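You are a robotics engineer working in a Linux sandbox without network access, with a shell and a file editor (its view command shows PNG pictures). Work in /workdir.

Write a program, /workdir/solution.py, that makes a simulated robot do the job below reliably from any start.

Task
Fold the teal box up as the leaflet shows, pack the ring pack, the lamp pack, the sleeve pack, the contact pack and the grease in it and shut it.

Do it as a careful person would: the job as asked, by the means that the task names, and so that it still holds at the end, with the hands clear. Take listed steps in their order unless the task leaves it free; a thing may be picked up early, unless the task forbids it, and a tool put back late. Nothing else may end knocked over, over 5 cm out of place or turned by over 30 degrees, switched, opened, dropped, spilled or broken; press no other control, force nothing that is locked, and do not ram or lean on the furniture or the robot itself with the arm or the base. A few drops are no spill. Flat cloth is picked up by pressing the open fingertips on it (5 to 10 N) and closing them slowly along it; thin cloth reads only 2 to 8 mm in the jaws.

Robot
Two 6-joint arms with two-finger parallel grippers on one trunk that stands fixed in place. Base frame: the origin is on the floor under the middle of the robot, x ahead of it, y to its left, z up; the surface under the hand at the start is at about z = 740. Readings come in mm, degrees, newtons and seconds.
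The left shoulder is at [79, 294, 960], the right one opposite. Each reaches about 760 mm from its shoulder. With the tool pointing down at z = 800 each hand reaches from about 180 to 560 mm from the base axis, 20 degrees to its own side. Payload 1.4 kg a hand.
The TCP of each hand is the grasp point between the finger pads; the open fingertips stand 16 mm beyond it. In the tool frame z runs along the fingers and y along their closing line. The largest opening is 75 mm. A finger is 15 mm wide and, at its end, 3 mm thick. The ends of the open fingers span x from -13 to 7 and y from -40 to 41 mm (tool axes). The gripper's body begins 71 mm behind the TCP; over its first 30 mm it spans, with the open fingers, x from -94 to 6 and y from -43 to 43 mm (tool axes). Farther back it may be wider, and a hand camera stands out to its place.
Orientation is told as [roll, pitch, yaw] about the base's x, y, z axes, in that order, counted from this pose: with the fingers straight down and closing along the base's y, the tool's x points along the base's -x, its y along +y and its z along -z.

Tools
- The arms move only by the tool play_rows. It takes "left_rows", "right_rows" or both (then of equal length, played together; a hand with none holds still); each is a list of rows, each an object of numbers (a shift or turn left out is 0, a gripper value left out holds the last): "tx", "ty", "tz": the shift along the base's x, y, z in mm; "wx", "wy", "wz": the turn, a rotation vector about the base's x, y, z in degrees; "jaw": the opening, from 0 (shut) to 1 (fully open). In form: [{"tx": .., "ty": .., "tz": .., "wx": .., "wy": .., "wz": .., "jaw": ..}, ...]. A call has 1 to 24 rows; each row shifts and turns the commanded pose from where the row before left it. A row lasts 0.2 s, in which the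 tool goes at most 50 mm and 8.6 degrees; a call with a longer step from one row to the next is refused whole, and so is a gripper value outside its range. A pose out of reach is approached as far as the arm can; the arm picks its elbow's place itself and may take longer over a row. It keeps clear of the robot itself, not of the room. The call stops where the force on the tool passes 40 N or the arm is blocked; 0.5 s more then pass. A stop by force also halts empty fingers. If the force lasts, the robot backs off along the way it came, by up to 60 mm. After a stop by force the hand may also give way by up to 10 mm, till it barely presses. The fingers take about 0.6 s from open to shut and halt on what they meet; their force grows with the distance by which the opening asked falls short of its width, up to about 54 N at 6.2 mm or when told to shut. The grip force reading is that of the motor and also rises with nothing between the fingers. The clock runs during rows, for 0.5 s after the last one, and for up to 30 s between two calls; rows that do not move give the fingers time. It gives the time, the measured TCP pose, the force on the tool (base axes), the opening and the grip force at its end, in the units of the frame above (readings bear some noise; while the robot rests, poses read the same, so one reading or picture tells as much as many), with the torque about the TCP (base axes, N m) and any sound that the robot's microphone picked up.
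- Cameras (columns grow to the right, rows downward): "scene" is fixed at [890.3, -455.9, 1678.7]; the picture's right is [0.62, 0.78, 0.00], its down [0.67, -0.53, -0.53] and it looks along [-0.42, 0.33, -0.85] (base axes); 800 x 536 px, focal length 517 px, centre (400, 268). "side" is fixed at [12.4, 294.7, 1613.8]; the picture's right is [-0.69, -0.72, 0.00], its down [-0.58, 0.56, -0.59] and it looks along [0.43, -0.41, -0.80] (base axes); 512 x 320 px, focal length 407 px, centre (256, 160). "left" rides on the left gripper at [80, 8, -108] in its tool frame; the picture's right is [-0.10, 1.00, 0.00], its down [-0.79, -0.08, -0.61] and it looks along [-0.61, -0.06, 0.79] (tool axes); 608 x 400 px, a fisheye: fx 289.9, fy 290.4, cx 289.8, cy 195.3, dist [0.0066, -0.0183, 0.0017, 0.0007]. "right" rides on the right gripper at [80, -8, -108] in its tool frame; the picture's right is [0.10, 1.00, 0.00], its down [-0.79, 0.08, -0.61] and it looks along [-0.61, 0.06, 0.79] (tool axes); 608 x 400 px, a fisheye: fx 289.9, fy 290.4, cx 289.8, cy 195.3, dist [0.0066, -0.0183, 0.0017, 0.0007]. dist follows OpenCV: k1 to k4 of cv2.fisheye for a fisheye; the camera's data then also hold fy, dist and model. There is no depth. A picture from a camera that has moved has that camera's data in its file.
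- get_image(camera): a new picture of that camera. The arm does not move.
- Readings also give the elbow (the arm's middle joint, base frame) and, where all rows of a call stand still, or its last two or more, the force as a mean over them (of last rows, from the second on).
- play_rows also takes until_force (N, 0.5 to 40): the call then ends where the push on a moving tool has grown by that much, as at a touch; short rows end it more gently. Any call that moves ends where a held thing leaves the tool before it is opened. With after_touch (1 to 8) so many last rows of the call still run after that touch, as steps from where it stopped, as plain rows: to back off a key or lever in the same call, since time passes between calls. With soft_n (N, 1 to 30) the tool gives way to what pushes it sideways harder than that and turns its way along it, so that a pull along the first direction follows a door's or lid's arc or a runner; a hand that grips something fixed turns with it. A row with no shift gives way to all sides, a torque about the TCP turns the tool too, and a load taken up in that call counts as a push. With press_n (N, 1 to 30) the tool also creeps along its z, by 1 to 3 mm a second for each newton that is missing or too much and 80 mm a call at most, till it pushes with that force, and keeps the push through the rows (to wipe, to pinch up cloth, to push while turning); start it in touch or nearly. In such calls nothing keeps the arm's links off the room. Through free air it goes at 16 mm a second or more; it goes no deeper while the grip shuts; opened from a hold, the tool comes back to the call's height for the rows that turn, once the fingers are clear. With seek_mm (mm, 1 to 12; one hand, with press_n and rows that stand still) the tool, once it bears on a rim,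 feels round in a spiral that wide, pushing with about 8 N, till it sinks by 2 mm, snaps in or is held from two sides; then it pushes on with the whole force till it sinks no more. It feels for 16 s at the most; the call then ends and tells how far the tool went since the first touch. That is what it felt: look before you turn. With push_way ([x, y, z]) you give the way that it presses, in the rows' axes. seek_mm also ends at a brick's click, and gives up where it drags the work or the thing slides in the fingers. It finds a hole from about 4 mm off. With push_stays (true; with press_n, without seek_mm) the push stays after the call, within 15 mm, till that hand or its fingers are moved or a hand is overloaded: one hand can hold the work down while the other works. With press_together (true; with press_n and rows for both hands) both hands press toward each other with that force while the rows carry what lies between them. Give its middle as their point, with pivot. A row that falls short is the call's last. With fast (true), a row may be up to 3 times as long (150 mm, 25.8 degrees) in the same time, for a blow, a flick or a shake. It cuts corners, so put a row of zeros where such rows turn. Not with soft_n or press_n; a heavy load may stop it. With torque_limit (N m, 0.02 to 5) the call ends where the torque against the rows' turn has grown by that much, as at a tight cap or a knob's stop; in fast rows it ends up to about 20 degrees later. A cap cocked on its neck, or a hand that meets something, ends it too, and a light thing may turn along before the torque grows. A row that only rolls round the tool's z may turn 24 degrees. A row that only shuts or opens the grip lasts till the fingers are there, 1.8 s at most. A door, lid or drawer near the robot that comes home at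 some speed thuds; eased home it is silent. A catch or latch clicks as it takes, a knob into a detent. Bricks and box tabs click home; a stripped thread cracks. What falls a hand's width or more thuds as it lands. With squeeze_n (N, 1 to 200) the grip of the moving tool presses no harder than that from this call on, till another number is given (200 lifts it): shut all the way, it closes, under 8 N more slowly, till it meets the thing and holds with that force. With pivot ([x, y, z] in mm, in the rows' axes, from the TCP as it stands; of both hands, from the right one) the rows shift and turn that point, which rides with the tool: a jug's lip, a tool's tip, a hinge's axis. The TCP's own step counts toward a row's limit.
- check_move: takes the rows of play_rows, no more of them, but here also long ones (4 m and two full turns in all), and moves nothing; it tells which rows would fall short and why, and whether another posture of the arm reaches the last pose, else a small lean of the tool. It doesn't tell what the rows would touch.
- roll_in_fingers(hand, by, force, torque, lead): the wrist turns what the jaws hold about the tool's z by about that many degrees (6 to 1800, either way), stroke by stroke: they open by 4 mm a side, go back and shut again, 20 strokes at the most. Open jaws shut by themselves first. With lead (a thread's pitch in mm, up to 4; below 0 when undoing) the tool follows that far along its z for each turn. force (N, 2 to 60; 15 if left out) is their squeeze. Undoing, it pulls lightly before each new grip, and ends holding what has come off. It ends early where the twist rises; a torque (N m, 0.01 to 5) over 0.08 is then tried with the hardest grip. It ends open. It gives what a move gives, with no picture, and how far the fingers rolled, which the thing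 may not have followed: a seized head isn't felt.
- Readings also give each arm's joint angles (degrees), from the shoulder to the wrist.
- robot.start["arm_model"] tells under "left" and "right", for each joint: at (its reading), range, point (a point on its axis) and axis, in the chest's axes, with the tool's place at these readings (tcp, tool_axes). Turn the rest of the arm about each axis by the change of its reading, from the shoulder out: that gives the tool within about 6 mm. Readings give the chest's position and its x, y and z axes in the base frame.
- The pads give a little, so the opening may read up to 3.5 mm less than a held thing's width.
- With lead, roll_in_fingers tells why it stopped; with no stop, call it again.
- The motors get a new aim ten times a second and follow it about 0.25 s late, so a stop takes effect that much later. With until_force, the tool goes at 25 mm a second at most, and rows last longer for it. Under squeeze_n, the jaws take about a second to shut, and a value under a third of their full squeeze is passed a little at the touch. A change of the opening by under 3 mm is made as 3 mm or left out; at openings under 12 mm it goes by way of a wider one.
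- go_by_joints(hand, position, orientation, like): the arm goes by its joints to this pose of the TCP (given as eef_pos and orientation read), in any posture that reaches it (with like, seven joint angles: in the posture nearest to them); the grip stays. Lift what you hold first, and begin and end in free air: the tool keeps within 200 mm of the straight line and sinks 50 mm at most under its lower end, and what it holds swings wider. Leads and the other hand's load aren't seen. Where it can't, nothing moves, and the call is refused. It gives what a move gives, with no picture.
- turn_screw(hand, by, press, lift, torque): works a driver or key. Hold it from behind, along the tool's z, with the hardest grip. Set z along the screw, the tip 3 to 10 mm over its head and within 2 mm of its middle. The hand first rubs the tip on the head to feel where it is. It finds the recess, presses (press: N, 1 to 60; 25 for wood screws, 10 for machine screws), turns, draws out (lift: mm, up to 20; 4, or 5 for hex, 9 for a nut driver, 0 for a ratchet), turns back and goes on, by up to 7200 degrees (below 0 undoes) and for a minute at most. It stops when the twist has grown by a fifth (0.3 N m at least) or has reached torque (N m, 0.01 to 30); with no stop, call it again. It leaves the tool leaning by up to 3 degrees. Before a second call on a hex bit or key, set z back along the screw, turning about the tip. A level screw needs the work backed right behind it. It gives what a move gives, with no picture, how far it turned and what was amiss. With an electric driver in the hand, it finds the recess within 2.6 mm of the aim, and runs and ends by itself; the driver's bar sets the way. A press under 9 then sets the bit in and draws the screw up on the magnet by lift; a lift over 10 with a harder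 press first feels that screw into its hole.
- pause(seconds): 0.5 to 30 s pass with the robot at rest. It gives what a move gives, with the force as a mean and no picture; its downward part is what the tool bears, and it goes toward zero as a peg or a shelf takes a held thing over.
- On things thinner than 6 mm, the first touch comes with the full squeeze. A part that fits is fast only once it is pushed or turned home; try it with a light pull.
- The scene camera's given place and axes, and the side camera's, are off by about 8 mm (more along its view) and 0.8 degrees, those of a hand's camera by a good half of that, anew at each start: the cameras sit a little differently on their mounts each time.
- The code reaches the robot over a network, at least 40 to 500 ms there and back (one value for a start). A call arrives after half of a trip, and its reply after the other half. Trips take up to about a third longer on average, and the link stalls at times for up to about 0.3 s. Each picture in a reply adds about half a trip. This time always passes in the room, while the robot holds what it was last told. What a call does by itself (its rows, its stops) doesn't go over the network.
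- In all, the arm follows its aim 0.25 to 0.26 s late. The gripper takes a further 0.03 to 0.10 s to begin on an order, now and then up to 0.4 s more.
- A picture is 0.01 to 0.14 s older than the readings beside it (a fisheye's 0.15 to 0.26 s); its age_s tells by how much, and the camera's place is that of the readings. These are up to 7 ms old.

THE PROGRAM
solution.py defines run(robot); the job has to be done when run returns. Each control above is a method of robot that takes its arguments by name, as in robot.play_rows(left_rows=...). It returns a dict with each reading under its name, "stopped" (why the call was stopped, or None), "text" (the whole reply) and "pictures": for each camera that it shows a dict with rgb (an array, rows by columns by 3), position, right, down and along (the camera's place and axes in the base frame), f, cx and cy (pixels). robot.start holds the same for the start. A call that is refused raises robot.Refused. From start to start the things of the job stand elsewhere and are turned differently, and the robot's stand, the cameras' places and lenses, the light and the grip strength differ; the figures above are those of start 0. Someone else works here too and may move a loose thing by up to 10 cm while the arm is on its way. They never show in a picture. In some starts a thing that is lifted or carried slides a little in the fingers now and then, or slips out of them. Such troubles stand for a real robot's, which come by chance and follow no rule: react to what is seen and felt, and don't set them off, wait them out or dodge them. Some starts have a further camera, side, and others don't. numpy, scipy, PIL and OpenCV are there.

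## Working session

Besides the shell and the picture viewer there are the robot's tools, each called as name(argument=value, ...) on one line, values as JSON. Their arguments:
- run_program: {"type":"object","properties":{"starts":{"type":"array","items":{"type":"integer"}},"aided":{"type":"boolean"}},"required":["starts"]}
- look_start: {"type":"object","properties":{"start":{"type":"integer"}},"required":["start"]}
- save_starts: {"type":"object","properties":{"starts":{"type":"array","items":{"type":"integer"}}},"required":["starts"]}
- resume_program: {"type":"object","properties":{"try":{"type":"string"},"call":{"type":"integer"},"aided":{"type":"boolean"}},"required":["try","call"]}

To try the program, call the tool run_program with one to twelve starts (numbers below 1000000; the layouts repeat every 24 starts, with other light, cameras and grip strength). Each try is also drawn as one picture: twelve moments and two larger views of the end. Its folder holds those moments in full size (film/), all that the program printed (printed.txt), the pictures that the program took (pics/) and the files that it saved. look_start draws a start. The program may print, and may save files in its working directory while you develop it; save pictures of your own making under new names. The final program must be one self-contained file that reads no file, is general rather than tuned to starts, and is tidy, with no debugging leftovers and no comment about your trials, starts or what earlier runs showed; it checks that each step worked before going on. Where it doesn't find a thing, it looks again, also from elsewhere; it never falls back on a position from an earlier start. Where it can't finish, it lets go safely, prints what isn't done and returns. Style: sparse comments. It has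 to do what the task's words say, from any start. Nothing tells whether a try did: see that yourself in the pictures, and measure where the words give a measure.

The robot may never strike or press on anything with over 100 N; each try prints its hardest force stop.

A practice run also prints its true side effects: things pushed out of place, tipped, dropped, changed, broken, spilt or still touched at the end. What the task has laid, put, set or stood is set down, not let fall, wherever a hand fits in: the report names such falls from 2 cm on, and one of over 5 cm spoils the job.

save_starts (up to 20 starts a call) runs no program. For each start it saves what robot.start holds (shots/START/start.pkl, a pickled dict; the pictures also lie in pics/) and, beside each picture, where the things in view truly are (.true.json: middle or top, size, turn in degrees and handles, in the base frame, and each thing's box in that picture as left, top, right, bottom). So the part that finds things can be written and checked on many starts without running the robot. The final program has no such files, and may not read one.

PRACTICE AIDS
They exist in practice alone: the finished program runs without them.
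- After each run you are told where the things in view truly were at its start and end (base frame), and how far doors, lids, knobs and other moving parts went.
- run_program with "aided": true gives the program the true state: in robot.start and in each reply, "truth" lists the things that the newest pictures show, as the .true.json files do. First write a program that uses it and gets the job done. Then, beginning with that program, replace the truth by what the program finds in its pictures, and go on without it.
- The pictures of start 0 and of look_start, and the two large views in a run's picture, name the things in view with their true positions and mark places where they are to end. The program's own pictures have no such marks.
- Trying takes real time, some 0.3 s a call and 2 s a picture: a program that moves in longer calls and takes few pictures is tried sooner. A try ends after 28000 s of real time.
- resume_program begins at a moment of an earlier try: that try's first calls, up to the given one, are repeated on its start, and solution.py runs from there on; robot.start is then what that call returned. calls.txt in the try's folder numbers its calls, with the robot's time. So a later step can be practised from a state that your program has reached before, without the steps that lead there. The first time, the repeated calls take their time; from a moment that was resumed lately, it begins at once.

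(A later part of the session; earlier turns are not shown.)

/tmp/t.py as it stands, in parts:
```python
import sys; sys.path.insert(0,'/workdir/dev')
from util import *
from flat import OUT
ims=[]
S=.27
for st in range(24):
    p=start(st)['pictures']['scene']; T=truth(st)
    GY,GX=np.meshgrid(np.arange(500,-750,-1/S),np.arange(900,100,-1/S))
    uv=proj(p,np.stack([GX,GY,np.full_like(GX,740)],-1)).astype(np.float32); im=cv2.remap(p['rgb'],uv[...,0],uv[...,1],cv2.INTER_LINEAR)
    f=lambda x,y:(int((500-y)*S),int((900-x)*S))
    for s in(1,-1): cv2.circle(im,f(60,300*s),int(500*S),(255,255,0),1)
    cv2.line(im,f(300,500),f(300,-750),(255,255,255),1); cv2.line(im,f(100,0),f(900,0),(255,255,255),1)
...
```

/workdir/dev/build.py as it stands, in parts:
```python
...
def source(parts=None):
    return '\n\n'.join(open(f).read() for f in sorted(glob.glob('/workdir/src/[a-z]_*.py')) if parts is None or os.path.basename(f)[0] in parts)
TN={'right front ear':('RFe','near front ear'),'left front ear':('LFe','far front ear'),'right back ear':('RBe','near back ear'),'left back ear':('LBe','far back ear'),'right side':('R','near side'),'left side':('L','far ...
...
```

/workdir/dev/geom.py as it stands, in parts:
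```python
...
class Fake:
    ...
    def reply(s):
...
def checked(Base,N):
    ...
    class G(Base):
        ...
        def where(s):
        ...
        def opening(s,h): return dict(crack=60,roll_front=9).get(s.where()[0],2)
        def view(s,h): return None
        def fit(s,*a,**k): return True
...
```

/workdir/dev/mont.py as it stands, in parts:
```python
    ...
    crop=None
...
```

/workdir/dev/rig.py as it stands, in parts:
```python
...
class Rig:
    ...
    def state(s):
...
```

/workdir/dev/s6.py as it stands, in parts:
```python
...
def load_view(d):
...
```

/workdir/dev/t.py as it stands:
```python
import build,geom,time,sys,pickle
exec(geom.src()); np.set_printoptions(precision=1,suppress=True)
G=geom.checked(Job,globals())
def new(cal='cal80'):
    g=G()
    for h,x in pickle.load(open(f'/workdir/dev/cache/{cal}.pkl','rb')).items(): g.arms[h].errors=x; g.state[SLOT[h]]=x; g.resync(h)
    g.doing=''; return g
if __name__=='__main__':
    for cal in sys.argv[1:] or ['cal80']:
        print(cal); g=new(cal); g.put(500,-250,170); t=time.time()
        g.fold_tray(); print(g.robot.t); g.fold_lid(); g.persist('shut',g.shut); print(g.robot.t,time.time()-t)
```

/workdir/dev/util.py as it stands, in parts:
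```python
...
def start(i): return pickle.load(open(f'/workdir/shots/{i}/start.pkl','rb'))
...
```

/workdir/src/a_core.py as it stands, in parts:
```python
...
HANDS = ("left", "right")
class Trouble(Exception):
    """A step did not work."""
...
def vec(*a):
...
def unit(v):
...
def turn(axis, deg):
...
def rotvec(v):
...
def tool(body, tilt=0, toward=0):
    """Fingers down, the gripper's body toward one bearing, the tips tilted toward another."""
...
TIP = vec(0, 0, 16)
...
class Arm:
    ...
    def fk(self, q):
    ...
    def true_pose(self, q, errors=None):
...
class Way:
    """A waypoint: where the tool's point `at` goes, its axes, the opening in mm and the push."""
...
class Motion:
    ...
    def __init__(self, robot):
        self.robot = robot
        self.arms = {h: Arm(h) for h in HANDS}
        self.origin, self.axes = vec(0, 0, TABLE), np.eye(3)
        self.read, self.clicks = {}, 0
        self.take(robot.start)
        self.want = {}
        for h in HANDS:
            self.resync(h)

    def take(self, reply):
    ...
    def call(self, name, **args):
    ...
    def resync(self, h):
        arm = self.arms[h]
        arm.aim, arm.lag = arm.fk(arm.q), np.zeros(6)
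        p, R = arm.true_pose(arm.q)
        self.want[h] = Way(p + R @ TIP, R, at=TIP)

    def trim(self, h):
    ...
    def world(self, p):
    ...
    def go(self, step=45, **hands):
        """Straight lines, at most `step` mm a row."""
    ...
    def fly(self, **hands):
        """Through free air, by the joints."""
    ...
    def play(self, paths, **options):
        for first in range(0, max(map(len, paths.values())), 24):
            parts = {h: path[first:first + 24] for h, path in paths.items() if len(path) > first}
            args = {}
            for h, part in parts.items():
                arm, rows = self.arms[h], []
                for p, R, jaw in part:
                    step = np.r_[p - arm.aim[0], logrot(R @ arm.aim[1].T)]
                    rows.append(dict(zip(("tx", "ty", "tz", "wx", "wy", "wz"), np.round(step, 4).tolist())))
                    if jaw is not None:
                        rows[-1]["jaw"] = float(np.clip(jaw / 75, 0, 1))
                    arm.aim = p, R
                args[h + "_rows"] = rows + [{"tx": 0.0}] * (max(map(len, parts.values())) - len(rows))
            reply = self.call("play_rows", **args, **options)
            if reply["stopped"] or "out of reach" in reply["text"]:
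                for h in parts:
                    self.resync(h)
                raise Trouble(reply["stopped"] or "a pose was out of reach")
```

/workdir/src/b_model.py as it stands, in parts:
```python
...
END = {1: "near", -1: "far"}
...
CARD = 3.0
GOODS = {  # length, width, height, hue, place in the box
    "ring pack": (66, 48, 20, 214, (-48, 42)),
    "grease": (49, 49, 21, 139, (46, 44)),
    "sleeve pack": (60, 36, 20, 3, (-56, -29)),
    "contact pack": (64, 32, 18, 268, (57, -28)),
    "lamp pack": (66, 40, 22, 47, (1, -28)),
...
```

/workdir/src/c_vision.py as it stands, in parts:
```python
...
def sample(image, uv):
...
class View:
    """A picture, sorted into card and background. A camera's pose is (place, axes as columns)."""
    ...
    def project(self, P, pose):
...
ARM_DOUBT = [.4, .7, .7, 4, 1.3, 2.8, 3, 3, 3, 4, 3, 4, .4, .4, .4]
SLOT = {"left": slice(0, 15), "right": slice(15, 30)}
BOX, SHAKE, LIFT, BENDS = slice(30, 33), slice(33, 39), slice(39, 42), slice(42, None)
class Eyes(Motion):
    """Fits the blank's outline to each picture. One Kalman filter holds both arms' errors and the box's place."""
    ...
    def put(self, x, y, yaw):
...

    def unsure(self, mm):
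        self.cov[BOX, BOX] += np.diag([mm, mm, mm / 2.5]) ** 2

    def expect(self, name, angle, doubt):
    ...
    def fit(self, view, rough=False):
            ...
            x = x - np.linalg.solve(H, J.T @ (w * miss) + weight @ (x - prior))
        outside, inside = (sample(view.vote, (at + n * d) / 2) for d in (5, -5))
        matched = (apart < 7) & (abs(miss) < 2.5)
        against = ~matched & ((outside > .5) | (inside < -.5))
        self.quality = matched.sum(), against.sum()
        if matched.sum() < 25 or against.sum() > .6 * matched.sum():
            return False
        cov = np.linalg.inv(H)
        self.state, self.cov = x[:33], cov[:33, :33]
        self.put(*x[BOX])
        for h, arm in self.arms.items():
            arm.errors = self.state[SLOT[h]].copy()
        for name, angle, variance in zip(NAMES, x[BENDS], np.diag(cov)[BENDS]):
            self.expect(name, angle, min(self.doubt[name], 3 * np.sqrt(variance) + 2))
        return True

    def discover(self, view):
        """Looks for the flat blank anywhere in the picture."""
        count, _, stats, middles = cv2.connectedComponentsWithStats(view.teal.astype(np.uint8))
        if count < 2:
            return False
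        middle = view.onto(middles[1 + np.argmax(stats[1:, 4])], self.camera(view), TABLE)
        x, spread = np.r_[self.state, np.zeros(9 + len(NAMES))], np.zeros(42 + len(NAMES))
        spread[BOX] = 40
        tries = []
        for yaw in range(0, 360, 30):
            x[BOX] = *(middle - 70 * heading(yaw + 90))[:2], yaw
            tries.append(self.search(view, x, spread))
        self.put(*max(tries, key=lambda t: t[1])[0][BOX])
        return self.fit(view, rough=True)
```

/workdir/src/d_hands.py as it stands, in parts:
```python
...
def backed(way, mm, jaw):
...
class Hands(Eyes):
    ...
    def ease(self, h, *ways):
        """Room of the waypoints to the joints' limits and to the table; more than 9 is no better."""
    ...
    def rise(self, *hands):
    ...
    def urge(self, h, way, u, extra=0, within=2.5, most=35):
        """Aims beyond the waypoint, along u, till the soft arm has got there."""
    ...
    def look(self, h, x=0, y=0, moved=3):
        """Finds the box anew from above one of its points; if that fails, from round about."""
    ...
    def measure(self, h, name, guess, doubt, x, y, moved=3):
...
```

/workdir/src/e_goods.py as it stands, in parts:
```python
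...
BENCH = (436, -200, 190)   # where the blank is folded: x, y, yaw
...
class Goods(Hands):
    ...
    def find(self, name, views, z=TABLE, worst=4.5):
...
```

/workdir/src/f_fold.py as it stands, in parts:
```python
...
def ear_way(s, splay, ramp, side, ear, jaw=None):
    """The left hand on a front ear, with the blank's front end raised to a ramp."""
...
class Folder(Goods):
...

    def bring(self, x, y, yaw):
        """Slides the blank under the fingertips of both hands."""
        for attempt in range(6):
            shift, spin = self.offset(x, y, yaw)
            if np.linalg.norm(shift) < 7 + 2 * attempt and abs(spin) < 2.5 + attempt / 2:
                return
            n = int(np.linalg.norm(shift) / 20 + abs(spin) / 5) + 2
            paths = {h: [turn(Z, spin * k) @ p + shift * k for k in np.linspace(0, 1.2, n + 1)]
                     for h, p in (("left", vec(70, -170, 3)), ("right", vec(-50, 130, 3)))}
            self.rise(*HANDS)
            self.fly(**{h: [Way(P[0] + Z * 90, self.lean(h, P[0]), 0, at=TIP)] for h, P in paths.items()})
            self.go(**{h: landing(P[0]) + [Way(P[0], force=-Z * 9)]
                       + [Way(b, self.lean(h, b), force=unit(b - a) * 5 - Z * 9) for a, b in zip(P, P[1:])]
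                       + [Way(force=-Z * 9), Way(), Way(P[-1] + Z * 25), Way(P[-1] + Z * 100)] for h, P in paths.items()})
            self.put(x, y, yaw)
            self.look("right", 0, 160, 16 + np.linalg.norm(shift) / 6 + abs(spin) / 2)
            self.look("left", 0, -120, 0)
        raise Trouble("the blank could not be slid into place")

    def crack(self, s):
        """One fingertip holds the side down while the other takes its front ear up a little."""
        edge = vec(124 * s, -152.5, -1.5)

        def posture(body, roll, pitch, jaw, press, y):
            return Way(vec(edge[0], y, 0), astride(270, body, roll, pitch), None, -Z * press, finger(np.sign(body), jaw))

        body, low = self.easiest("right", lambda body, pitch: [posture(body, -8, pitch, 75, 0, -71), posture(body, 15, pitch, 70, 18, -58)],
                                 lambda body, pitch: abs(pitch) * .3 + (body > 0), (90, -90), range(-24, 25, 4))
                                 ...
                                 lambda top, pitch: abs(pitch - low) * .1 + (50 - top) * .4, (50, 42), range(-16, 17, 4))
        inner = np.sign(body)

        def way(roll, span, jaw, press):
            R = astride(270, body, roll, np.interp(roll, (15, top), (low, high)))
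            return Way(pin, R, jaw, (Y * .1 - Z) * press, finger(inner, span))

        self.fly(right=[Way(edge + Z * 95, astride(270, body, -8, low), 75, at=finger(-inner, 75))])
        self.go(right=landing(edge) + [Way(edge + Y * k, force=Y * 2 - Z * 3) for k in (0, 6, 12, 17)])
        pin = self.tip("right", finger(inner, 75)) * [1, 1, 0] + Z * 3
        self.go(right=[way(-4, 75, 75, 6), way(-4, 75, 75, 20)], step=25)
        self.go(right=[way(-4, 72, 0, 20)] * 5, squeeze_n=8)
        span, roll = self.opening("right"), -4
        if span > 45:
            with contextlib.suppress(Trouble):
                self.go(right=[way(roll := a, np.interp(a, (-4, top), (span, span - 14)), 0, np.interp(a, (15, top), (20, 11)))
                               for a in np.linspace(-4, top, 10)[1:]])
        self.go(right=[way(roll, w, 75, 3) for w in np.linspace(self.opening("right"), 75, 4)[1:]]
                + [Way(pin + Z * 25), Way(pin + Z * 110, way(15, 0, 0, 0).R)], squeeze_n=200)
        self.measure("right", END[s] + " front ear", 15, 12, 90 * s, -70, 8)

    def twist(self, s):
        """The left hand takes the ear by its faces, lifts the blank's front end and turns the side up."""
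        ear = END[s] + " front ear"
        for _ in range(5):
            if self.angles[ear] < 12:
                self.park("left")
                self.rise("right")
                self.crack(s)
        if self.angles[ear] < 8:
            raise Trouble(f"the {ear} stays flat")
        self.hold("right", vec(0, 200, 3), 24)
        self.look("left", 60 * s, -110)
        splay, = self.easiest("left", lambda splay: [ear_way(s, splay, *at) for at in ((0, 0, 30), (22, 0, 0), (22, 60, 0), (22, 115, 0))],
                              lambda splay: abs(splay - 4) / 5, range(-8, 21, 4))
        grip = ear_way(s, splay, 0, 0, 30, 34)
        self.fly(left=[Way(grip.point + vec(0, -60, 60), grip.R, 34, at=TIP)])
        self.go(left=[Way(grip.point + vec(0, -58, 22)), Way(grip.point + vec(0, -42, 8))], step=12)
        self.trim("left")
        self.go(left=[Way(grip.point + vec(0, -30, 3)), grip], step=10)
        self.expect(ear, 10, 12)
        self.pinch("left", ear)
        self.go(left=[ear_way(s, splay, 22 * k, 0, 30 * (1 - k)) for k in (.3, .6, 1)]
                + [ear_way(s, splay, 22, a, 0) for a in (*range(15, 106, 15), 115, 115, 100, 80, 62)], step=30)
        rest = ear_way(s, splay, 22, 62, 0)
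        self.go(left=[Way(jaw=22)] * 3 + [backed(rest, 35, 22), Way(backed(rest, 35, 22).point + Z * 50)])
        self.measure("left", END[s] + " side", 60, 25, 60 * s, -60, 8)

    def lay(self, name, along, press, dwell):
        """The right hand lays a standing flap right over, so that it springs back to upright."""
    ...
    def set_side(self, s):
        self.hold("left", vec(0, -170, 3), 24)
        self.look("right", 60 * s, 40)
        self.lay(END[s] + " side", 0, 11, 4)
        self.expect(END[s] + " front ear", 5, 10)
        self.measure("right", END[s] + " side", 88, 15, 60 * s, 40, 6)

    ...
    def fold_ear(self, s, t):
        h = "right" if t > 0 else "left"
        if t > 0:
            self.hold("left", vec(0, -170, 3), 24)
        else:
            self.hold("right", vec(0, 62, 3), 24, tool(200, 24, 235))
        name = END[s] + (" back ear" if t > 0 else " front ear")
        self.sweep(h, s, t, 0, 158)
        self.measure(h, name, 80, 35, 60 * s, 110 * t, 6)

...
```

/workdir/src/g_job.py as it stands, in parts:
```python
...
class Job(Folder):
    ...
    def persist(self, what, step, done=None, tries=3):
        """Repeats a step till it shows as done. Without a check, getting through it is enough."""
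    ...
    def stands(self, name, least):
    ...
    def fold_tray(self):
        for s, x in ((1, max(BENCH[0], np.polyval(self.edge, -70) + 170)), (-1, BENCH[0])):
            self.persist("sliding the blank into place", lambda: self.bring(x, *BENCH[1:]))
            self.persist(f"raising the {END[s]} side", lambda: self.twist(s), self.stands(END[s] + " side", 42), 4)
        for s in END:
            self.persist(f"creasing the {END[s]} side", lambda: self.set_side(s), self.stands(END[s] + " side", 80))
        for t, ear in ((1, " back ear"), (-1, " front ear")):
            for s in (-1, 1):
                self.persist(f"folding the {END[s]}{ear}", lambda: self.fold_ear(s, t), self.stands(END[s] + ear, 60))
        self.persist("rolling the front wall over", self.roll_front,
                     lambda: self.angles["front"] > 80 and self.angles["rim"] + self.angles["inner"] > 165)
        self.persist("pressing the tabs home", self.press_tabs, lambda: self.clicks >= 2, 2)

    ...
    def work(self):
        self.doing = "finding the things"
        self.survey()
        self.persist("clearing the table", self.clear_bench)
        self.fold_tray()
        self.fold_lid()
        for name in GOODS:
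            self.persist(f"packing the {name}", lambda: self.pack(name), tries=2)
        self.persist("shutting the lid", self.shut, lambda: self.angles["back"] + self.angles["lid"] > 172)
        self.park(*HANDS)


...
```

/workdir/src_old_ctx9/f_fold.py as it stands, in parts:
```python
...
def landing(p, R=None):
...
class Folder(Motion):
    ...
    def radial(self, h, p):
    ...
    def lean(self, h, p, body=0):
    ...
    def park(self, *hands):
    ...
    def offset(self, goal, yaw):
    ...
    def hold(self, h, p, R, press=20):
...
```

View /workdir/view/a.png

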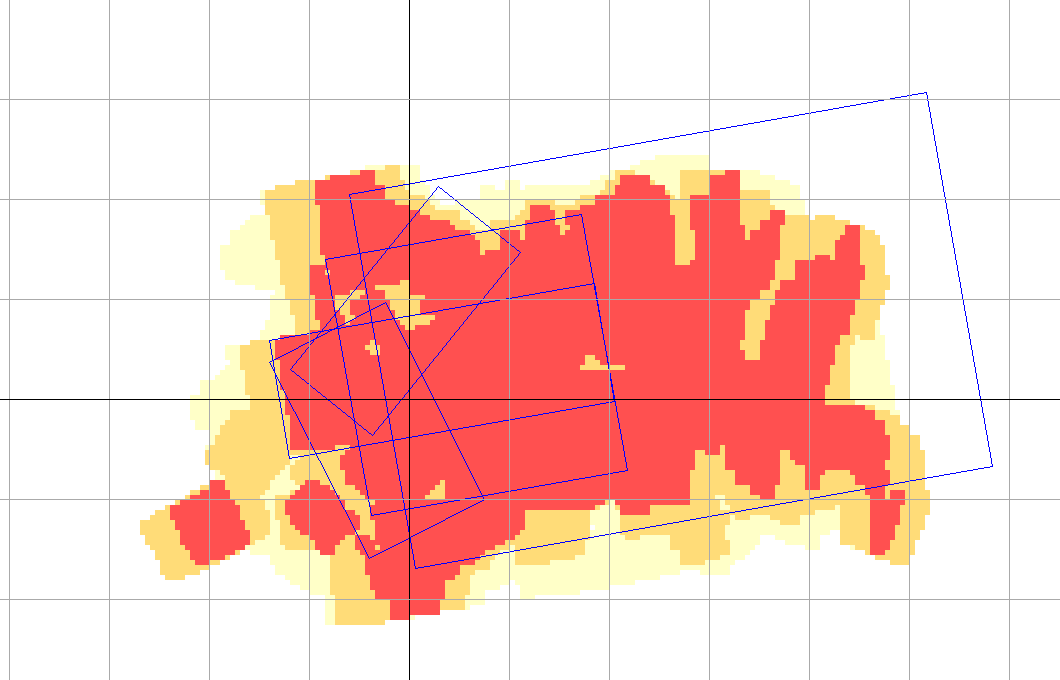

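```bash
cd /workdir/runs; sed -n '/^#150/,/== 4/p' 067_start17/out.txt | sed "s/\['stops so far[^]]*\]//" | cut -c1-170 | grep -v "park\|let_go\|STOP\|raising" | head -40; grep "co=" 067_start17/out.txt | cut -c1-150 | tail -4; grep "Trouble\|raising" 067_start17/out.txt | cut -c1-100; ls 067_start17/film
```

```text
#150 crack t=266  r[124 -153 98] e[0 0 4] F[5 5 0] o75/0 | 
#151 crack t=268  r[123 -149 4] e[-1 -13 5] F[-1 -6 4] o75/0 | 
#152 crack t=270  r[121 -77 5] e[-1 -2 2] F[1 1 19] o75/0 | 
#153 crack t=271  r[121 -82 3] e[-1 -7 0] F[5 0 19] o61/11 | 435,-173,187 
#154 crack t=274  r[118 -79 9] e[-4 -5 6] F[1 -5 11] o55/7 | 438,-181,188 RFe=53
#155 crack t=276  r[122 -72 114] e[0 2 1] F[5 2 -1] o75/0 | RFe=23
#156 look t=278  r[121 -54 175] e[-1 0 0] F[-1 0 -2] o75/0 | 
 fit right ok 173/9 e[-1. 0. -0.7] 
#158 hold t=281  r[2 202 100] e[2 2 2] F[5 -2 0] o0/35 | 
#159 hold t=284  r[4 202 0] e[4 2 -3] F[-3 2 20] o0/35 | 
#160 look t=287  l[97 -171 176] e[0 0 1] F[5 -6 -3] o0/0 | 
 fit left ok 199/5 e[0.6 -1.5 -0.5] 
#162 twist t=291  l[134 -177 79] e[0 0 -2] F[0 1 3] o34/0 | 
#163 twist t=293  l[135 -160 30] e[1 -2 1] F[0 -2 3] o34/0 | 
#169 look t=309  l[60 -152 173] e[0 -3 -2] F[3 -5 -3] o59/0 | 
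 fit left ok 209/7 e[0.5 -1.4 -0.5] 
#171 look t=311  r[74 126 170] e[4 0 -5] F[-2 -1 0] o0/35 | 
 fit right ok 204/14 e[-0.2 -1.7 -0.6] 
#173 hold t=313  r[5 198 93] e[5 -2 -5] F[6 -2 0] o0/35 | 
#174 hold t=316  r[5 200 1] e[5 0 -2] F[1 0 26] o0/35 | 
#175 look t=318  l[97 -173 174] e[0 -2 -1] F[0 -2 0] o59/0 | 
 fit left ok 184/4 e[-0.6 -3.1 -0.6] 
#177 twist t=322  l[135 -178 76] e[1 -1 -5] F[-2 1 -3] o34/0 | 
#178 twist t=324  l[135 -161 27] e[0 -2 -2] F[0 -1 4] o34/0 | 
#179 twist t=326  l[133 -118 23] e[-1 -2 2] F[1 -5 6] o34/0 | 
#180 twist t=327  l[136 -116 27] e[1 1 6] F[2 -6 6] o2/51 | RFe=29
#181 twist t=333  l[100 -93 129] e[-17 -1 3] F[1 -2 -2] o2/51 | 439,-190,188 t22 z791 RFe=2 RBe=-1 B=2 Lid=19
#182 twist t=335  l[117 -95 126] e[0 -3 -1] F[-3 -3 -3] o2/52 | 439,-190,188 t21 z789 B=3 Lid=18
#183 twist t=337  l[118 -128 178] e[3 -2 -7] F[-2 3 -4] o22/0 | 438,-181,188 t1 z742 R=55 RFe=18 RBe=1 B=-2 Lid=2 LBe=1
#184 look t=340  l[94 -124 173] e[0 -1 -2] F[0 -2 0] o22/0 | 
 fit left ok 163/3 e[-1.8 -3.4 -0.6] 
== 4 sliding the blank into place after #185 real 17
#58 carry_to t=101 l[196 -224 42] e[2 -2 -5] F[1 -1 -2] o31/17 | co=410,-37,785t1
#59 carry_to t=103 l[343 -351 42] e[1 1 0] F[-5 4 -2] o31/17 | co=285,112,785t1
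#60 carry_to t=104 l[342 -351 33] e[0 2 3] F[0 0 1] o31/17 | co=286,111,776t1
#61 carry_to t=106 l[343 -353 6] e[1 -1 3] F[2 0 6] o31/16 | co=286,114,749
== 3 raising the near side after #95 real 8
raising the near side: the near front ear stays flat
raising the near side: stopped in row 6 (left hand): the force on the tool passed its limit at 40 N 
== 5 raising the far side after #192 real 17
00_0s.png
01_26s.png
02_53s.png
03_82s.png
04_106s.png
05_135s.png
06_168s.png
07_208s.png
08_259s.png
09_344s.png
10_425s.png
11_516s.png
```

```bash
cd /workdir/dev; cat > p_.py <<'E'
from t import *; import glob
for i in (8,32,9,0,17,20):
    S=pickle.load(open(f'/workdir/runs/067_start{i}/states.pkl','rb')); st=pickle.loads(S[max(S)])
    for h in HANDS: print(i,h[0],st['state'][SLOT[h]])
print(np.sqrt(np.diag(st['cov']))[:15])
E
python3 p_.py; cd ..; python3 dev/mont.py a 4 350 runs/067_start{8,32,9,0}/pics/002_left.png@130,120,450,330 runs/067_start{8,32,9,0}/pics/003_right.png@130,120,450,330
```

```text
8 l [ 0.  -0.1 -0.4 -4.4  1.4 -0.2 -1.9  1.9  3.7 -3.4  0.2  0.4  0.3  0.3
  0. ]
8 r [-0.2 -0.3 -0.6  3.8 -1.2 -4.6  1.9 -0.2  0.9 -1.3  3.5  2.4  0.2 -0.2
 -0.2]
32 l [-0.1 -0.1 -0.7 -4.2  1.3  0.3 -1.3  1.5  2.9 -1.9  3.   3.3  0.3  0.1
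 -0.1]
32 r [-0.2 -0.3 -0.5  3.8 -1.2 -4.3  1.5  0.   1.8 -0.2  0.8 -0.9  0.2  0.5
 -0.1]
9 l [ 0.2  0.3 -0.5 -0.9  1.4  1.6  1.   3.6  1.5 -6.3  0.1  3.4  0.4  0.5
 -0. ]
9 r [ 0.2 -0.7 -0.3  1.6  1.4  1.1 -0.6 -3.6  2.2  3.8 -3.3 -4.4  0.2 -0.7
  0.1]
0 l [ 0.1  0.4 -0.5  2.5  1.2 -0.4 -0.3  4.3  2.9 -3.7 -0.  -3.6 -0.   0.
  0. ]
0 r [ 0.2 -1.  -0.3 -0.4  1.6  1.7  0.  -3.8  2.1  2.   1.7 -4.6 -0.2  0.2
 -0.1]
17 l [ 0.  -0.  -0.7  0.8 -0.4 -0.2 -0.3  2.   4.  -5.3 -2.3 -4.7  0.4  0.1
  0.1]
17 r [ 0.  -1.  -0.1  2.2  1.6 -3.1  0.7 -3.5  0.4  6.3 -3.5 -0.9  0.5  0.1
  0. ]
20 l [ 0.1 -0.  -0.4  2.8  0.8 -0.3 -0.6  0.3  2.9  5.4  0.8 -5.2  0.  -0.2
 -0. ]
20 r [-0.1 -1.  -0.1 -2.   0.9 -1.8 -0.  -1.8  0.7 -5.  -0.8  1.  -0.5  0.
 -0. ]
[0.3 0.4 0.5 0.5 0.2 0.4 2.6 2.3 2.4 1.  1.3 2.  0.2 0.2 0.4]
```

View /workdir/view/a.png

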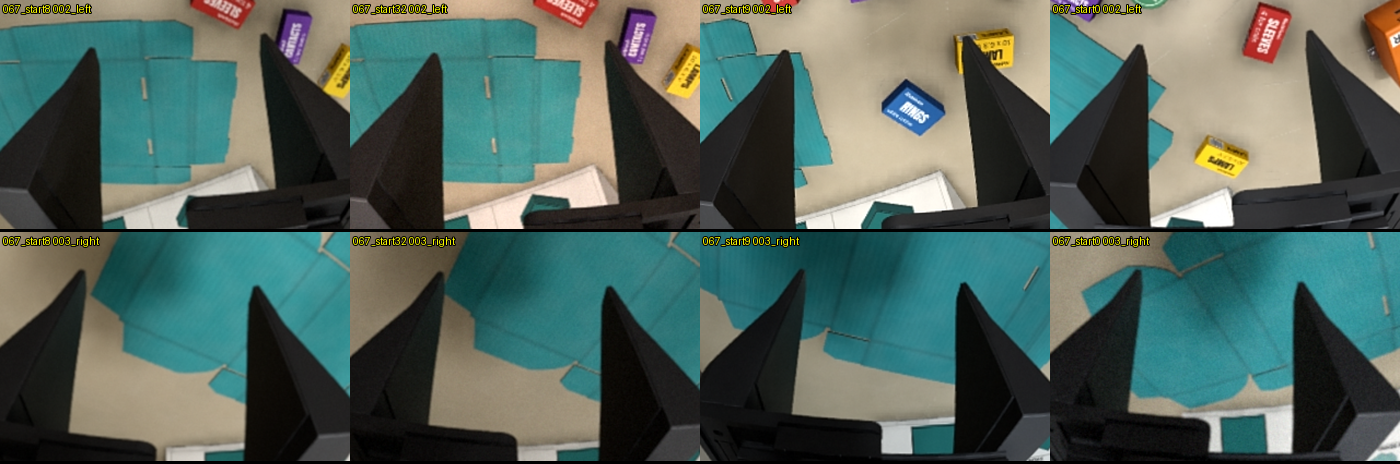

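```bash
cd /workdir/dev; cat > p_.py <<'E'
from s6 import *; import util
def tips(views,T):
    val=np.max([v.val/v.light for v in views],0); v=views[0]; out=[]
    for uv in v.project(T,v.mount):
        g=uv+np.stack(np.meshgrid(np.arange(-24,24,.25),np.arange(-24,30,.25)),-1)
        w=sample(val,g); lab=ndimage.label(w<.3)[0]; k=np.bincount(lab[-1][lab[-1]>0]).argmax()
        P=g[lab==k]; out.append(P[P[:,1]<P[:,1].min()+3].mean(0))
    return np.array(out)
def solve(v,uv,T,rot=np.zeros(3)):
    r=least_squares(lambda d:(v.project(T,(v.mount[0]+d,rotvec(rot)@v.mount[1]))-uv).ravel(),np.zeros(3)); return r.x,r.fun
T=np.array([(7,-39.3,14.5),(7,39.3,14.5)])
D={h:[] for h in HANDS}
for i in (8,32,9,0,17,20):
    S=pickle.load(open(f'/workdir/runs/067_start{i}/states.pkl','rb')); st=pickle.loads(S[max(S)]); P=pickle.load(open(f'/workdir/runs/067_start{i}/pics.pkl','rb'))
    for h in HANDS:
        V=[load_view(p) for p in P if p['hand']==h and p['n']<=13]; e=st['state'][SLOT[h]]
        uv=tips(V,T); d,f=solve(V[0],uv,T,e[12:]); print(i,h[0],len(V),d,e[9:12],d-e[9:12],f, solve(V[0],tips(V[:1],T),T,e[12:])[0]-d); D[h].append(d-e[9:12])
for h in HANDS: print(np.mean(D[h],0),np.std(D[h],0))
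D={h:[] for h in HANDS}
for i in range(24):
    S=util.start(i)
    class R: start=S
    e=Eyes(R)
    for h in HANDS:
        v=View(S['pictures'][h],h,e.arms[h])
        try: d,f=solve(v,tips([v],T),T)
        except Exception: continue
        if abs(f).max()<2 and abs(d).max()<14: D[h].append(d)
for h in HANDS: print(len(D[h]),np.mean(D[h],0),np.std(D[h],0))
E
python3 p_.py
```

```text
8 l 5 [-1.2 -0.1  2.4] [-3.4  0.2  0.4] [ 2.2 -0.3  1.9] [ 0.  0. -0. -0.] [-12.7  -5.3  11.5]
8 r 5 [-0.8  3.6  6.4] [-1.3  3.5  2.4] [0.5 0.1 4. ] [-0.   0.5  0.1 -0.5] [-0.3 -0.1 -1.3]
32 l 5 [-2.5  2.8  5.3] [-1.9  3.   3.3] [-0.6 -0.2  2. ] [ 0.   0.4 -0.  -0.4] [-12.1  -5.1   9.1]
32 r 5 [ 1.  -0.6  0.7] [-0.2  0.8 -0.9] [ 1.2 -1.3  1.6] [ 0.  -0.1 -0.   0.1] [-0.1 -0.1 -0.4]
9 l 5 [-8.1  0.8  8.4] [-6.3  0.1  3.4] [-1.8  0.7  5. ] [ 0.   0.2 -0.  -0.2] [-0.  -0.1 -0.2]
9 r 5 [ 4.9 -4.1 -3.9] [ 3.8 -3.3 -4.4] [ 1.1 -0.8  0.5] [-0.   0.1  0.  -0.1] [-0.3  0.1 -0.2]
0 l 5 [-1.9  1.2  0. ] [-3.7 -0.  -3.6] [1.8 1.2 3.6] [ 0.   0.3 -0.  -0.3] [ 0.   0.  -0.1]
0 r 5 [ 3.5  2.2 -4.3] [ 2.   1.7 -4.6] [1.5 0.6 0.3] [-0.   0.1  0.  -0.1] [-0.2 -0.  -0.2]
17 l 5 [-3.9 -2.8 -3.7] [-5.3 -2.3 -4.7] [ 1.3 -0.5  1.1] [-0.  -0.3  0.   0.2] [ 0.1 -0.  -0.3]
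17 r 5 [ 7.1 -4.6  1.5] [ 6.3 -3.5 -0.9] [ 0.7 -1.1  2.4] [-0.   0.4  0.  -0.5] [ 0.  -0.1 -0.5]
20 l 5 [ 7.3 -1.3 -4.1] [ 5.4  0.8 -5.2] [ 1.9 -2.1  1.1] [ 0.   0.4 -0.  -0.4] [-0.2 -0.  -0.1]
20 r 5 [-4.  -0.9  2.9] [-5.  -0.8  1. ] [ 0.9 -0.1  1.9] [-0.  0.  0. -0.] [-0.1 -0.1 -0.5]
[ 0.8 -0.2  2.4] [1.5 1.1 1.4]
[ 1.  -0.5  1.8] [0.3 0.7 1.2]
19 [ 0.7 -0.8  2.8] [5.  3.3 5.2]
24 [ 2.3 -0.6 -1.2] [3.5 3.3 4.1]
```

```bash
cd /workdir; grep -rh -o "\['[^]]*out of reach[^]]*\]" runs/0[3-6]*/out.txt | head -3; grep -rh "out of reach" runs/0[0-6]*/*.txt | cut -c1-330 | head -4
python3 - <<'E'
def sub(p,*pairs):
    p='/workdir/src/'+p; s=open(p).read()
    for a,b in pairs:
        assert s.count(a)==1,(p,a,s.count(a)); s=s.replace(a,b)
    open(p,'w').write(s)
open('/workdir/dev/ed.py','w').write('''def sub(p,*pairs):
    p='/workdir/src/'+p; s=open(p).read()
    for a,b in pairs:
        assert s.count(a)==1,(p,a,s.count(a)); s=s.replace(a,b)
    open(p,'w').write(s)
''')
sub('a_core.py',("""        arm.aim, arm.lag = arm.fk(arm.q), np.zeros(6)
        p, R = arm.true_pose(arm.q)
        self.want[h] = Way(p + R @ TIP, R, at=TIP)
""","""        arm.aim = arm.fk(arm.q)
        self.relax(h)

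    def relax(self, h):
        \"\"\"The next waypoints count from where the hand is.\"\"\"
        arm = self.arms[h]
        p, R = arm.true_pose(arm.q)
        self.want[h], arm.lag = Way(p + R @ TIP, R, at=TIP), np.zeros(6)

    def restate(self, h):
        \"\"\"A stop leaves the commanded pose a little unknown; this sets it outright.\"\"\"
        p, R = self.arms[h].aim
        self.call("go_by_joints", hand=h, position=p.tolist(), like=list(self.read[h + "_joint angles"]),
                  orientation=Rotation.from_matrix(R @ tool(0).T).as_euler("xyz", degrees=True).tolist())
"""),("""                for h in parts:
                    self.resync(h)
""","""                for h in HANDS if reply["stopped"] else parts:
                    self.resync(h)
"""))
sub('g_job.py',("""                self.resync(h)
                jaw""","""                self.relax(h)
                jaw"""),("""            with contextlib.suppress(Trouble):
                self.park(h)
""","""            with contextlib.suppress(Trouble, self.robot.Refused):
                self.park(h)
                self.restate(h)
"""),("""        for s, x in ((1, max(BENCH[0], np.polyval(self.edge, -70) + 170)), (-1, BENCH[0])):
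            self.persist("sliding the blank into place", lambda: self.bring(x, *BENCH[1:]))
            self.persist(f"raising the {END[s]} side", lambda: self.twist(s), self.stands(END[s] + " side", 42), 4)
""","""        for s in END:
            self.persist(f"raising the {END[s]} side", lambda: self.twist(s), self.stands(END[s] + " side", 42), 4)
"""),("""self.stands(END[s] + " side", 80))""","""self.stands(END[s] + " side", 72))"""))
sub('c_vision.py',("""        self.state, self.cov = x[:33], cov[:33, :33]
        self.put(*x[BOX])
        for h, arm in self.arms.items():
            arm.errors = self.state[SLOT[h]].copy()
""","""        self.believe(x[:33], cov[:33, :33])
"""),("""    def unsure(self, mm):
""","""    def believe(self, state, cov):
        self.state, self.cov = state, cov
        self.put(*state[BOX])
        for h, arm in self.arms.items():
            arm.errors = state[SLOT[h]].copy()

    def unsure(self, mm):
"""),("""    def discover(self, view):
""","""    def sight_fingertips(self, views):
        \"\"\"The open fingertips in a hand's own pictures tell how its camera sits.\"\"\"
        view, seen = views[0], []
        brightest = np.max([v.val / v.light for v in views], 0)
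        for uv in view.project(FINGERTIPS, view.mount):
            window = uv + np.stack(np.meshgrid(np.arange(-24, 24, .25), np.arange(-24, 30, .25)), -1)
            labels = ndimage.label(sample(brightest, window) < .3)[0]
            dark = window[labels == np.bincount(labels[-1], minlength=2)[1:].argmax() + 1]
            if not len(dark):
                return
            seen.append(dark[dark[:, 1] < dark[:, 1].min() + 3].mean(0))

        def misfit(state):
            errors = state[SLOT[view.hand]]
            return (view.project(FINGERTIPS, (view.mount[0] + errors[9:12], rotvec(errors[12:]) @ view.mount[1])) - seen).ravel()

        miss = misfit(self.state)
        J = np.transpose([misfit(self.state + step * .1) - miss for step in np.eye(33)]) / .1
        weight = np.linalg.inv(J @ self.cov @ J.T + .5 * np.eye(4))
        if miss @ weight @ miss < 30:
            gain = self.cov @ J.T @ weight
            self.believe(self.state - gain @ miss, self.cov - gain @ J @ self.cov)

    def discover(self, view):
"""),("""SLOT = {""","""FINGERTIPS = np.array([(6, -39.3, 13), (6, 39.3, 13)])
SLOT = {"""))
sub('e_goods.py',("""        for name in GOODS:
            if not self.find(name, views):""","""        for h in HANDS:
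            self.sight_fingertips([view for view in views if view.hand == h])
        for name in GOODS:
            if not self.find(name, views):"""))
s=open('/workdir/src/f_fold.py').read()
a=s.index('    def bring('); b=s.index('    def crack(')
s=s[:a]+'''    def purchase(self, h, spots, shift, spin):
        """Where a fingertip takes the blank, and the share of the way that it goes before it creeps off the card."""
        def rate(p):
            creep = (turn(Z, spin) @ p + shift - p)[:2] * .33 + 1e-6
            share = min(1, *((np.where(creep > 0, (86, 290), (-86, -186)) - p[:2]) / creep))
            return share - max(self.radial(h, p)[1] - 600, 0) / 60 - np.linalg.norm(p[:2] - spots[0]) / 500, share, p

        return max((rate(vec(*spot, CARD)) for spot in spots), key=lambda rated: rated[0])[1:]

    def bring(self, x, y, yaw, slack=16):
        """Slides the blank under the fingertips of both hands."""
        for attempt in range(8):
            shift, spin = self.offset(x, y, yaw)
            if np.linalg.norm(shift) < slack + attempt and abs(spin) < (slack + attempt) / 3:
                return
            pull, twirl = shift * 1.3 + unit(shift) * 3, spin * 1.55 + np.sign(spin)
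            takes = {"left": self.purchase("left", list(itertools.product((70, 35, 0, -35), (-170, -145, -120))), pull, twirl),
                     "right": self.purchase("right", list(itertools.product((-50, 0, 50), (130, 180, 230))), pull, twirl)}
            share = min(take[0] for take in takes.values())
            n = int((np.linalg.norm(pull) / 24 + abs(twirl) / 6) * share) + 2
            paths = {h: [turn(Z, twirl * k) @ p + pull * k for k in np.linspace(0, share, n + 1)] for h, (_, p) in takes.items()}
            self.rise(*HANDS)
            self.fly(**{h: [Way(P[0] + Z * 90, self.lean(h, P[0]), 0, at=TIP)] for h, P in paths.items()})
            self.go(**{h: landing(P[0]) + [Way(P[0], force=-Z * 9)]
                       + [Way(b, self.lean(h, b), force=unit(b - a) * 5 - Z * 9) for a, b in zip(P, P[1:])]
                       + [Way(force=-Z * 9), Way(), Way(P[-1] + Z * 25), Way(P[-1] + Z * 100)] for h, P in paths.items()})
            self.put(*self.world(shift * share)[:2], self.state[BOX][2] + spin * share)
            self.look("right", 0, 160, 16 + np.linalg.norm(shift) / 6 + abs(spin) / 2)
            self.look("left", 0, -120, 0)
        raise Trouble("the blank could not be slid into place")

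'''+s[b:]
open('/workdir/src/f_fold.py','w').write(s)
sub('f_fold.py',("""        self.go(right=landing(edge) + [Way(edge + Y * k, force=Y * 2 - Z * 3) for k in (0, 6, 12, 17)])
""","""        self.go(right=landing(edge) + [Way(edge + Y * k, force=Y * 2 - Z * 2.5) for k in (0, 6, 12)])
        self.urge("right", Way(edge + Y * 10, force=Y * 2 - Z * 2.5), Y, 9, 2, 30)
"""),("""        for _ in range(5):
            if self.angles[ear] < 12:
                self.park("left")
""","""        place = max(BENCH[0], np.polyval(self.edge, -70) + 170) if s > 0 else BENCH[0], *BENCH[1:]
        self.bring(*place, 8)
        for _ in range(5):
            if self.angles[ear] < 12:
                self.bring(*place, 14)
                self.park("left")
"""),("(22, 60, 0), (22, 115, 0))]","(22, 60, -14), (22, 115, -20))]"),
("""                + [ear_way(s, splay, 22, a, 0) for a in (*range(15, 106, 15), 115, 115, 100, 80, 62)], step=30)
        rest = ear_way(s, splay, 22, 62, 0)
""","""                + [ear_way(s, splay, 22, a, np.interp(a, (15, 90), (0, -20))) for a in (*range(15, 106, 15), 115, 115, 100, 80)], step=30)
        rest = ear_way(s, splay, 22, 62, -3)
"""),("self.go(left=[Way(jaw=22)] * 3 + [backed(rest","self.go(left=[rest] + [Way(jaw=22)] * 3 + [backed(rest"),
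("""        self.measure("left", END[s] + " side", 60, 25, 60 * s, -60, 8)""","""        self.expect(ear, 0, 12)
        self.measure("left", END[s] + " side", 55, 25, 60 * s, -60, 8)"""),
("""        self.hold("left", vec(0, -170, 3), 24)
        self.look("right", 60 * s, 40)
        self.lay(END[s] + " side", 0, 11, 4)
        self.expect(END[s] + " front ear", 5, 10)
        self.measure("right", END[s] + " side", 88, 15, 60 * s, 40, 6)""","""        self.bring(*BENCH)
        self.hold("left", vec(0, -170, 3), 24)
        self.look("right", 60 * s, 40)
        self.lay(END[s] + " side", 0, 10, 8)
        self.expect(END[s] + " front ear", 0, 10)
        self.measure("right", END[s] + " side", 80, 20, 60 * s, 40, 8)"""),
("""        h = "right" if t > 0 else "left"
""","""        h = "right" if t > 0 else "left"
        self.bring(*BENCH)
"""),("""        self.rise(*HANDS)
        self.look("right", 40, 40)""","""        self.bring(*BENCH)
        self.rise(*HANDS)
        self.look("right", 40, 40)"""))
E
cd dev; sed -i 's/def view(s,h): return None/def view(s,h): return None\n        def urge(s,h,way,u,extra=0,*a): s.go(**{h:[way]},step=10); return 0/' geom.py; python3 t.py cal80 cal8 2>&1 | tail -40; ls cache
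```

```text
['left hand out of reach, approached as far as the arm can: row 19 (row 19: the arm would meet the other arm; short by 4.0 mm and 1.0 degrees)']
['left hand out of reach, approached as far as the arm can: row 14 (row 14: the arm would meet the other arm; short by 5.0 mm and 1.0 degrees)']
['left hand out of reach, approached as far as the arm can: row 6 (row 6: joint 4 at its end (1 is at the shoulder); short by 23.0 mm and 2.0 degrees)']
#57 v t=93.0 rt=309  ["left hand out of reach, approached as far as the arm can: row 5 (row 5: the arm can't take that pose from this posture; short by 3.0 mm and 4.0 degrees)"]
#10 over t=15  ['right hand out of reach, approached as far as the arm can: row 7 (row 7: the arm would meet the other arm; short by 10.0 mm and 6.0 degrees)'] r[129.4 123.2  84.9] d[-37.3  83.2   6.3] F[0 2 0] o20 | [0 0 1] 0 t0 
#10 over t=12  ['right hand out of reach, approached as far as the arm can: row 8 (row 8: the arm would meet the other arm; short by 12.0 mm and 7.0 degrees)'] r[132.  103.8  89.9] d[-25.9  63.7   5.7] F[-2 -6 -1] o40 | [0 0 1] 0 t0 
#12 hold t=15  ['left hand out of reach, approached as far as the arm can: row 2 (row 2: the arm would meet the other arm; short by 6.0 mm and 0.0 degrees)'] l[-31.7 -51.   44.2] d[-1.8 -1.  56.3] F[-3  0  0] o0 | [0 0 1] 0 t0 
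cal80
  raising the far side/crack:1128 body 1 rtable
  raising the far side/twist:1158 room -3l-span 
  folding the far front ear/hold:703 body 3 rRBe
  rolling the front wall over/rise:711 body 2 rRBe
  rolling the front wall over/roll_front:1245 body 1 lI
  rolling the front wall over/roll_front:1247 body 1 lI
  rolling the front wall over/roll_front:1248 body 2 lI
  rolling the front wall over/roll_front:1250 room 3l-span body 2 lI
  pressing the tabs home/press_tabs:1270 body 2 rL
316.90000000000003
  creasing the back ears/sweep:1209 body 3 rRw
  creasing the far wing/hold:703 body -10 ltable
  raising the back wall/rise:711 body 1 lRFe
584.7 6.753749847412109
cal8
  raising the far side/crack:1128 body 1 rtable
  raising the far side/twist:1158 room -2l-span 
  folding the far front ear/hold:703 body 3 rRBe
  rolling the front wall over/rise:711 body 2 rRBe
  rolling the front wall over/roll_front:1245 body 1 lI
  rolling the front wall over/roll_front:1247 body 1 lI
  rolling the front wall over/roll_front:1248 body 2 lI
  rolling the front wall over/roll_front:1250 room 3l-span body 2 lI
  pressing the tabs home/press_tabs:1270 body 2 rL
316.90000000000003
  creasing the back ears/sweep:1209 body 3 rRw
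  creasing the far wing/hold:703 body -9 ltable
  raising the back wall/rise:711 body 1 lRFe
584.9000000000001 6.438162326812744
cal104.pkl
cal56.pkl
cal8.pkl
cal80.pkl
```

```bash
cd /workdir/dev; python3 - <<'E'
from ed import sub
sub('a_core.py',("""            if reply["stopped"] or "out of reach" in reply["text"]:
                for h in HANDS if reply["stopped"] else parts:
                    self.resync(h)
""","""            halted = [h for h in HANDS if reply["stopped"] or h + " hand out of reach" in reply["text"]]
            for h in halted:
                self.resync(h)
            if halted:
"""))
E
cat > p_.py <<'E'
from t import *; import glob
for i in (8,9,0,20):
  S=pickle.load(open(f'/workdir/runs/067_start{i}/states.pkl','rb')); st=pickle.loads(S[max(S)]); g=new(); g.arms['left'].errors=st['state'][:15]
  for pl in ((436,-200,190),(430,-180,190),(436,-185,197)):
    g.put(*pl); print(i,pl,end=' ')
    for sp in (-4,4,12,20): print(sp,[round(g.ease('left',ear_way(-1,sp,*at))) for at in ((0,0,30),(22,0,0),(22,30,-4),(22,60,-12),(22,90,-20),(22,115,-20),(22,115,0))],end=' ')
    print()
E
python3 p_.py
```

```text
8 (436, -200, 190) -4 [-1, 5, 5, -1, -9, -1, 9] 4 [9, 9, 9, 9, -3, 0, 9] 12 [9, 9, 9, 9, -2, 2, 9] 20 [9, 9, 9, 6, -4, -5, 9] 
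8 (430, -180, 190) -4 [5, 9, 9, 4, -4, 4, 9] 4 [9, 9, 9, 8, 0, 6, 9] 12 [9, 9, 9, 9, -3, 2, 9] 20 [9, 9, 9, 6, -6, -6, 9] 
8 (436, -185, 197) -4 [9, 9, 9, 9, 9, 9, 9] 4 [9, 9, 9, 9, 7, 9, 9] 12 [9, 9, 9, 9, 3, 7, 9] 20 [9, 9, 9, 6, 2, -1, 9] 
9 (436, -200, 190) -4 [6, 9, 9, 5, -9, 4, 9] 4 [9, 9, 9, 9, 3, 6, 9] 12 [9, 9, 9, 9, -2, 3, 9] 20 [9, 9, 9, 6, -4, -5, 9] 
9 (430, -180, 190) -4 [9, 9, 9, 9, -4, 9, 9] 4 [9, 9, 9, 8, 3, 9, 9] 12 [9, 9, 9, 9, -3, 2, 9] 20 [9, 9, 9, 6, -6, -6, 9] 
9 (436, -185, 197) -4 [9, 9, 9, 9, 9, 9, 9] 4 [9, 9, 9, 9, 7, 9, 9] 12 [9, 9, 9, 9, 3, 7, 9] 20 [9, 9, 9, 6, 2, -1, 9] 
0 (436, -200, 190) -4 [6, 9, 9, 5, -9, 4, 9] 4 [9, 9, 9, 9, 3, 6, 9] 12 [9, 9, 9, 9, -2, 3, 9] 20 [9, 9, 9, 6, -4, -5, 9] 
0 (430, -180, 190) -4 [9, 9, 9, 9, -4, 9, 9] 4 [9, 9, 9, 8, 3, 9, 9] 12 [9, 9, 9, 9, -3, 2, 9] 20 [9, 9, 9, 6, -6, -6, 9] 
0 (436, -185, 197) -4 [9, 9, 9, 9, 9, 9, 9] 4 [9, 9, 9, 9, 7, 9, 9] 12 [9, 9, 9, 9, 3, 7, 9] 20 [9, 9, 9, 6, 2, -1, 9] 
20 (436, -200, 190) -4 [6, 9, 9, 5, -9, 4, 9] 4 [9, 9, 9, 9, 3, 6, 9] 12 [9, 9, 9, 9, -2, 3, 9] 20 [9, 9, 9, 6, -4, -5, 9] 
20 (430, -180, 190) -4 [9, 9, 9, 9, -4, 9, 9] 4 [9, 9, 9, 8, 3, 9, 9] 12 [9, 9, 9, 9, -3, 2, 9] 20 [9, 9, 9, 6, -6, -6, 9] 
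20 (436, -185, 197) -4 [9, 9, 9, 9, 9, 9, 9] 4 [9, 9, 9, 9, 7, 9, 9] 12 [9, 9, 9, 9, 3, 7, 9] 20 [9, 9, 9, 6, 2, -1, 9] 
```

```bash
cd /workdir/dev; cat > p_.py <<'E'
from t import *; import glob
for i in (8,20):
  S=pickle.load(open(f'/workdir/runs/067_start{i}/states.pkl','rb')); st=pickle.loads(S[max(S)]); g=new(); g.arms['left'].errors=st['state'][:15]
  for s,pl in ((-1,(436,-200,190)),(-1,(443,-207,189)),(1,(436,-200,190)),(1,(460,-200,190))):
    g.put(*pl); print(i,s,pl)
    for sp in (-4,4,12): print('   ',sp,[round(g.ease('left',ear_way(s,sp,22,a,-22))) for a in range(0,131,15)],[round(g.ease('left',ear_way(s,sp,22,a,-5))) for a in range(0,161,15)])
E
python3 p_.py
```

```text
8 -1 (436, -200, 190)
    -4 [8, 2, -3, -3, -12, -16, -15, -8, -3] [9, 6, 4, 5, 9, 9, 9, 9, 9, 9, 9]
    4 [9, 9, 5, 1, -2, -3, -4, -3, -3] [9, 9, 9, 9, 9, 9, 9, 9, 9, 9, 9]
    12 [9, 9, 9, 6, 1, -3, -4, -3, -3] [9, 9, 9, 9, 9, 9, 9, 9, 9, 9, 9]
8 -1 (443, -207, 189)
    -4 [1, -3, -3, -11, -20, -24, -22, -16, -5] [2, -2, -3, -2, 1, 7, 9, 9, 9, 9, 9]
    4 [9, 6, 1, -2, -3, -7, -12, -11, -6] [9, 9, 9, 9, 9, 9, 9, 9, 9, 9, 9]
    12 [9, 9, 9, 5, 1, -3, -4, -5, -7] [9, 9, 9, 9, 9, 9, 9, 9, 9, 9, 9]
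8 1 (436, -200, 190)
    -4 [-29, -23, -26, -26, -22, -15, -5, 7, 9] [-16, -15, -12, -7, 0, 9, 9, 9, 9, 9, 9]
    4 [-28, -26, -20, -21, -20, -16, -9, 1, 8] [-6, -7, -5, -2, 3, 9, 9, 9, 9, 9, 9]
    12 [-26, -28, -27, -22, -16, -15, -11, -5, 4] [5, 3, 3, 4, 6, 9, 9, 9, 9, 9, 9]
8 1 (460, -200, 190)
    -4 [-26, -20, -17, -16, -12, -5, 5, 9, 9] [-6, -5, -2, 3, 9, 9, 9, 9, 9, 9, 9]
    4 [-25, -23, -18, -11, -10, -6, 1, 9, 9] [4, 4, 5, 8, 9, 9, 9, 9, 9, 9, 9]
    12 [-22, -25, -24, -19, -11, -5, -1, 5, 9] [9, 9, 9, 9, 9, 9, 9, 9, 9, 9, 9]
20 -1 (436, -200, 190)
    -4 [8, 2, -1, -3, -12, -16, -15, -8, 2] [9, 9, 9, 9, 9, 9, 9, 9, 9, 9, 9]
    4 [9, 9, 5, 1, -2, -1, -4, -3, 2] [9, 9, 9, 9, 9, 9, 9, 9, 9, 9, 9]
    12 [9, 9, 9, 6, 1, -3, -4, -1, 1] [9, 9, 9, 9, 9, 9, 9, 9, 9, 9, 9]
20 -1 (443, -207, 189)
    -4 [7, 2, -3, -11, -20, -24, -22, -16, -5] [8, 5, 3, 4, 7, 9, 9, 9, 9, 9, 9]
    4 [9, 9, 5, 0, -2, -7, -12, -11, -6] [9, 9, 9, 9, 9, 9, 9, 9, 9, 9, 9]
    12 [9, 9, 9, 6, 1, -3, -4, -5, -7] [9, 9, 9, 9, 9, 9, 9, 9, 9, 9, 9]
20 1 (436, -200, 190)
    -4 [-31, -25, -28, -27, -24, -17, -7, 5, 9] [-17, -17, -14, -9, -2, 7, 9, 9, 9, 9, 9]
    4 [-31, -29, -22, -23, -21, -17, -11, -1, 8] [-8, -8, -7, -4, 1, 7, 9, 9, 9, 9, 9]
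    12 [-28, -31, -29, -24, -18, -17, -13, -7, 2] [2, 1, 1, 2, 4, 8, 9, 9, 9, 9, 9]
20 1 (460, -200, 190)
    -4 [-28, -22, -18, -18, -14, -7, 3, 9, 9] [-8, -7, -4, 1, 9, 9, 9, 9, 9, 9, 9]
    4 [-27, -26, -20, -13, -12, -8, -1, 9, 9] [2, 2, 3, 6, 9, 9, 9, 9, 9, 9, 9]
    12 [-25, -28, -26, -21, -13, -7, -3, 4, 9] [9, 9, 9, 9, 9, 9, 9, 9, 9, 9, 9]
```

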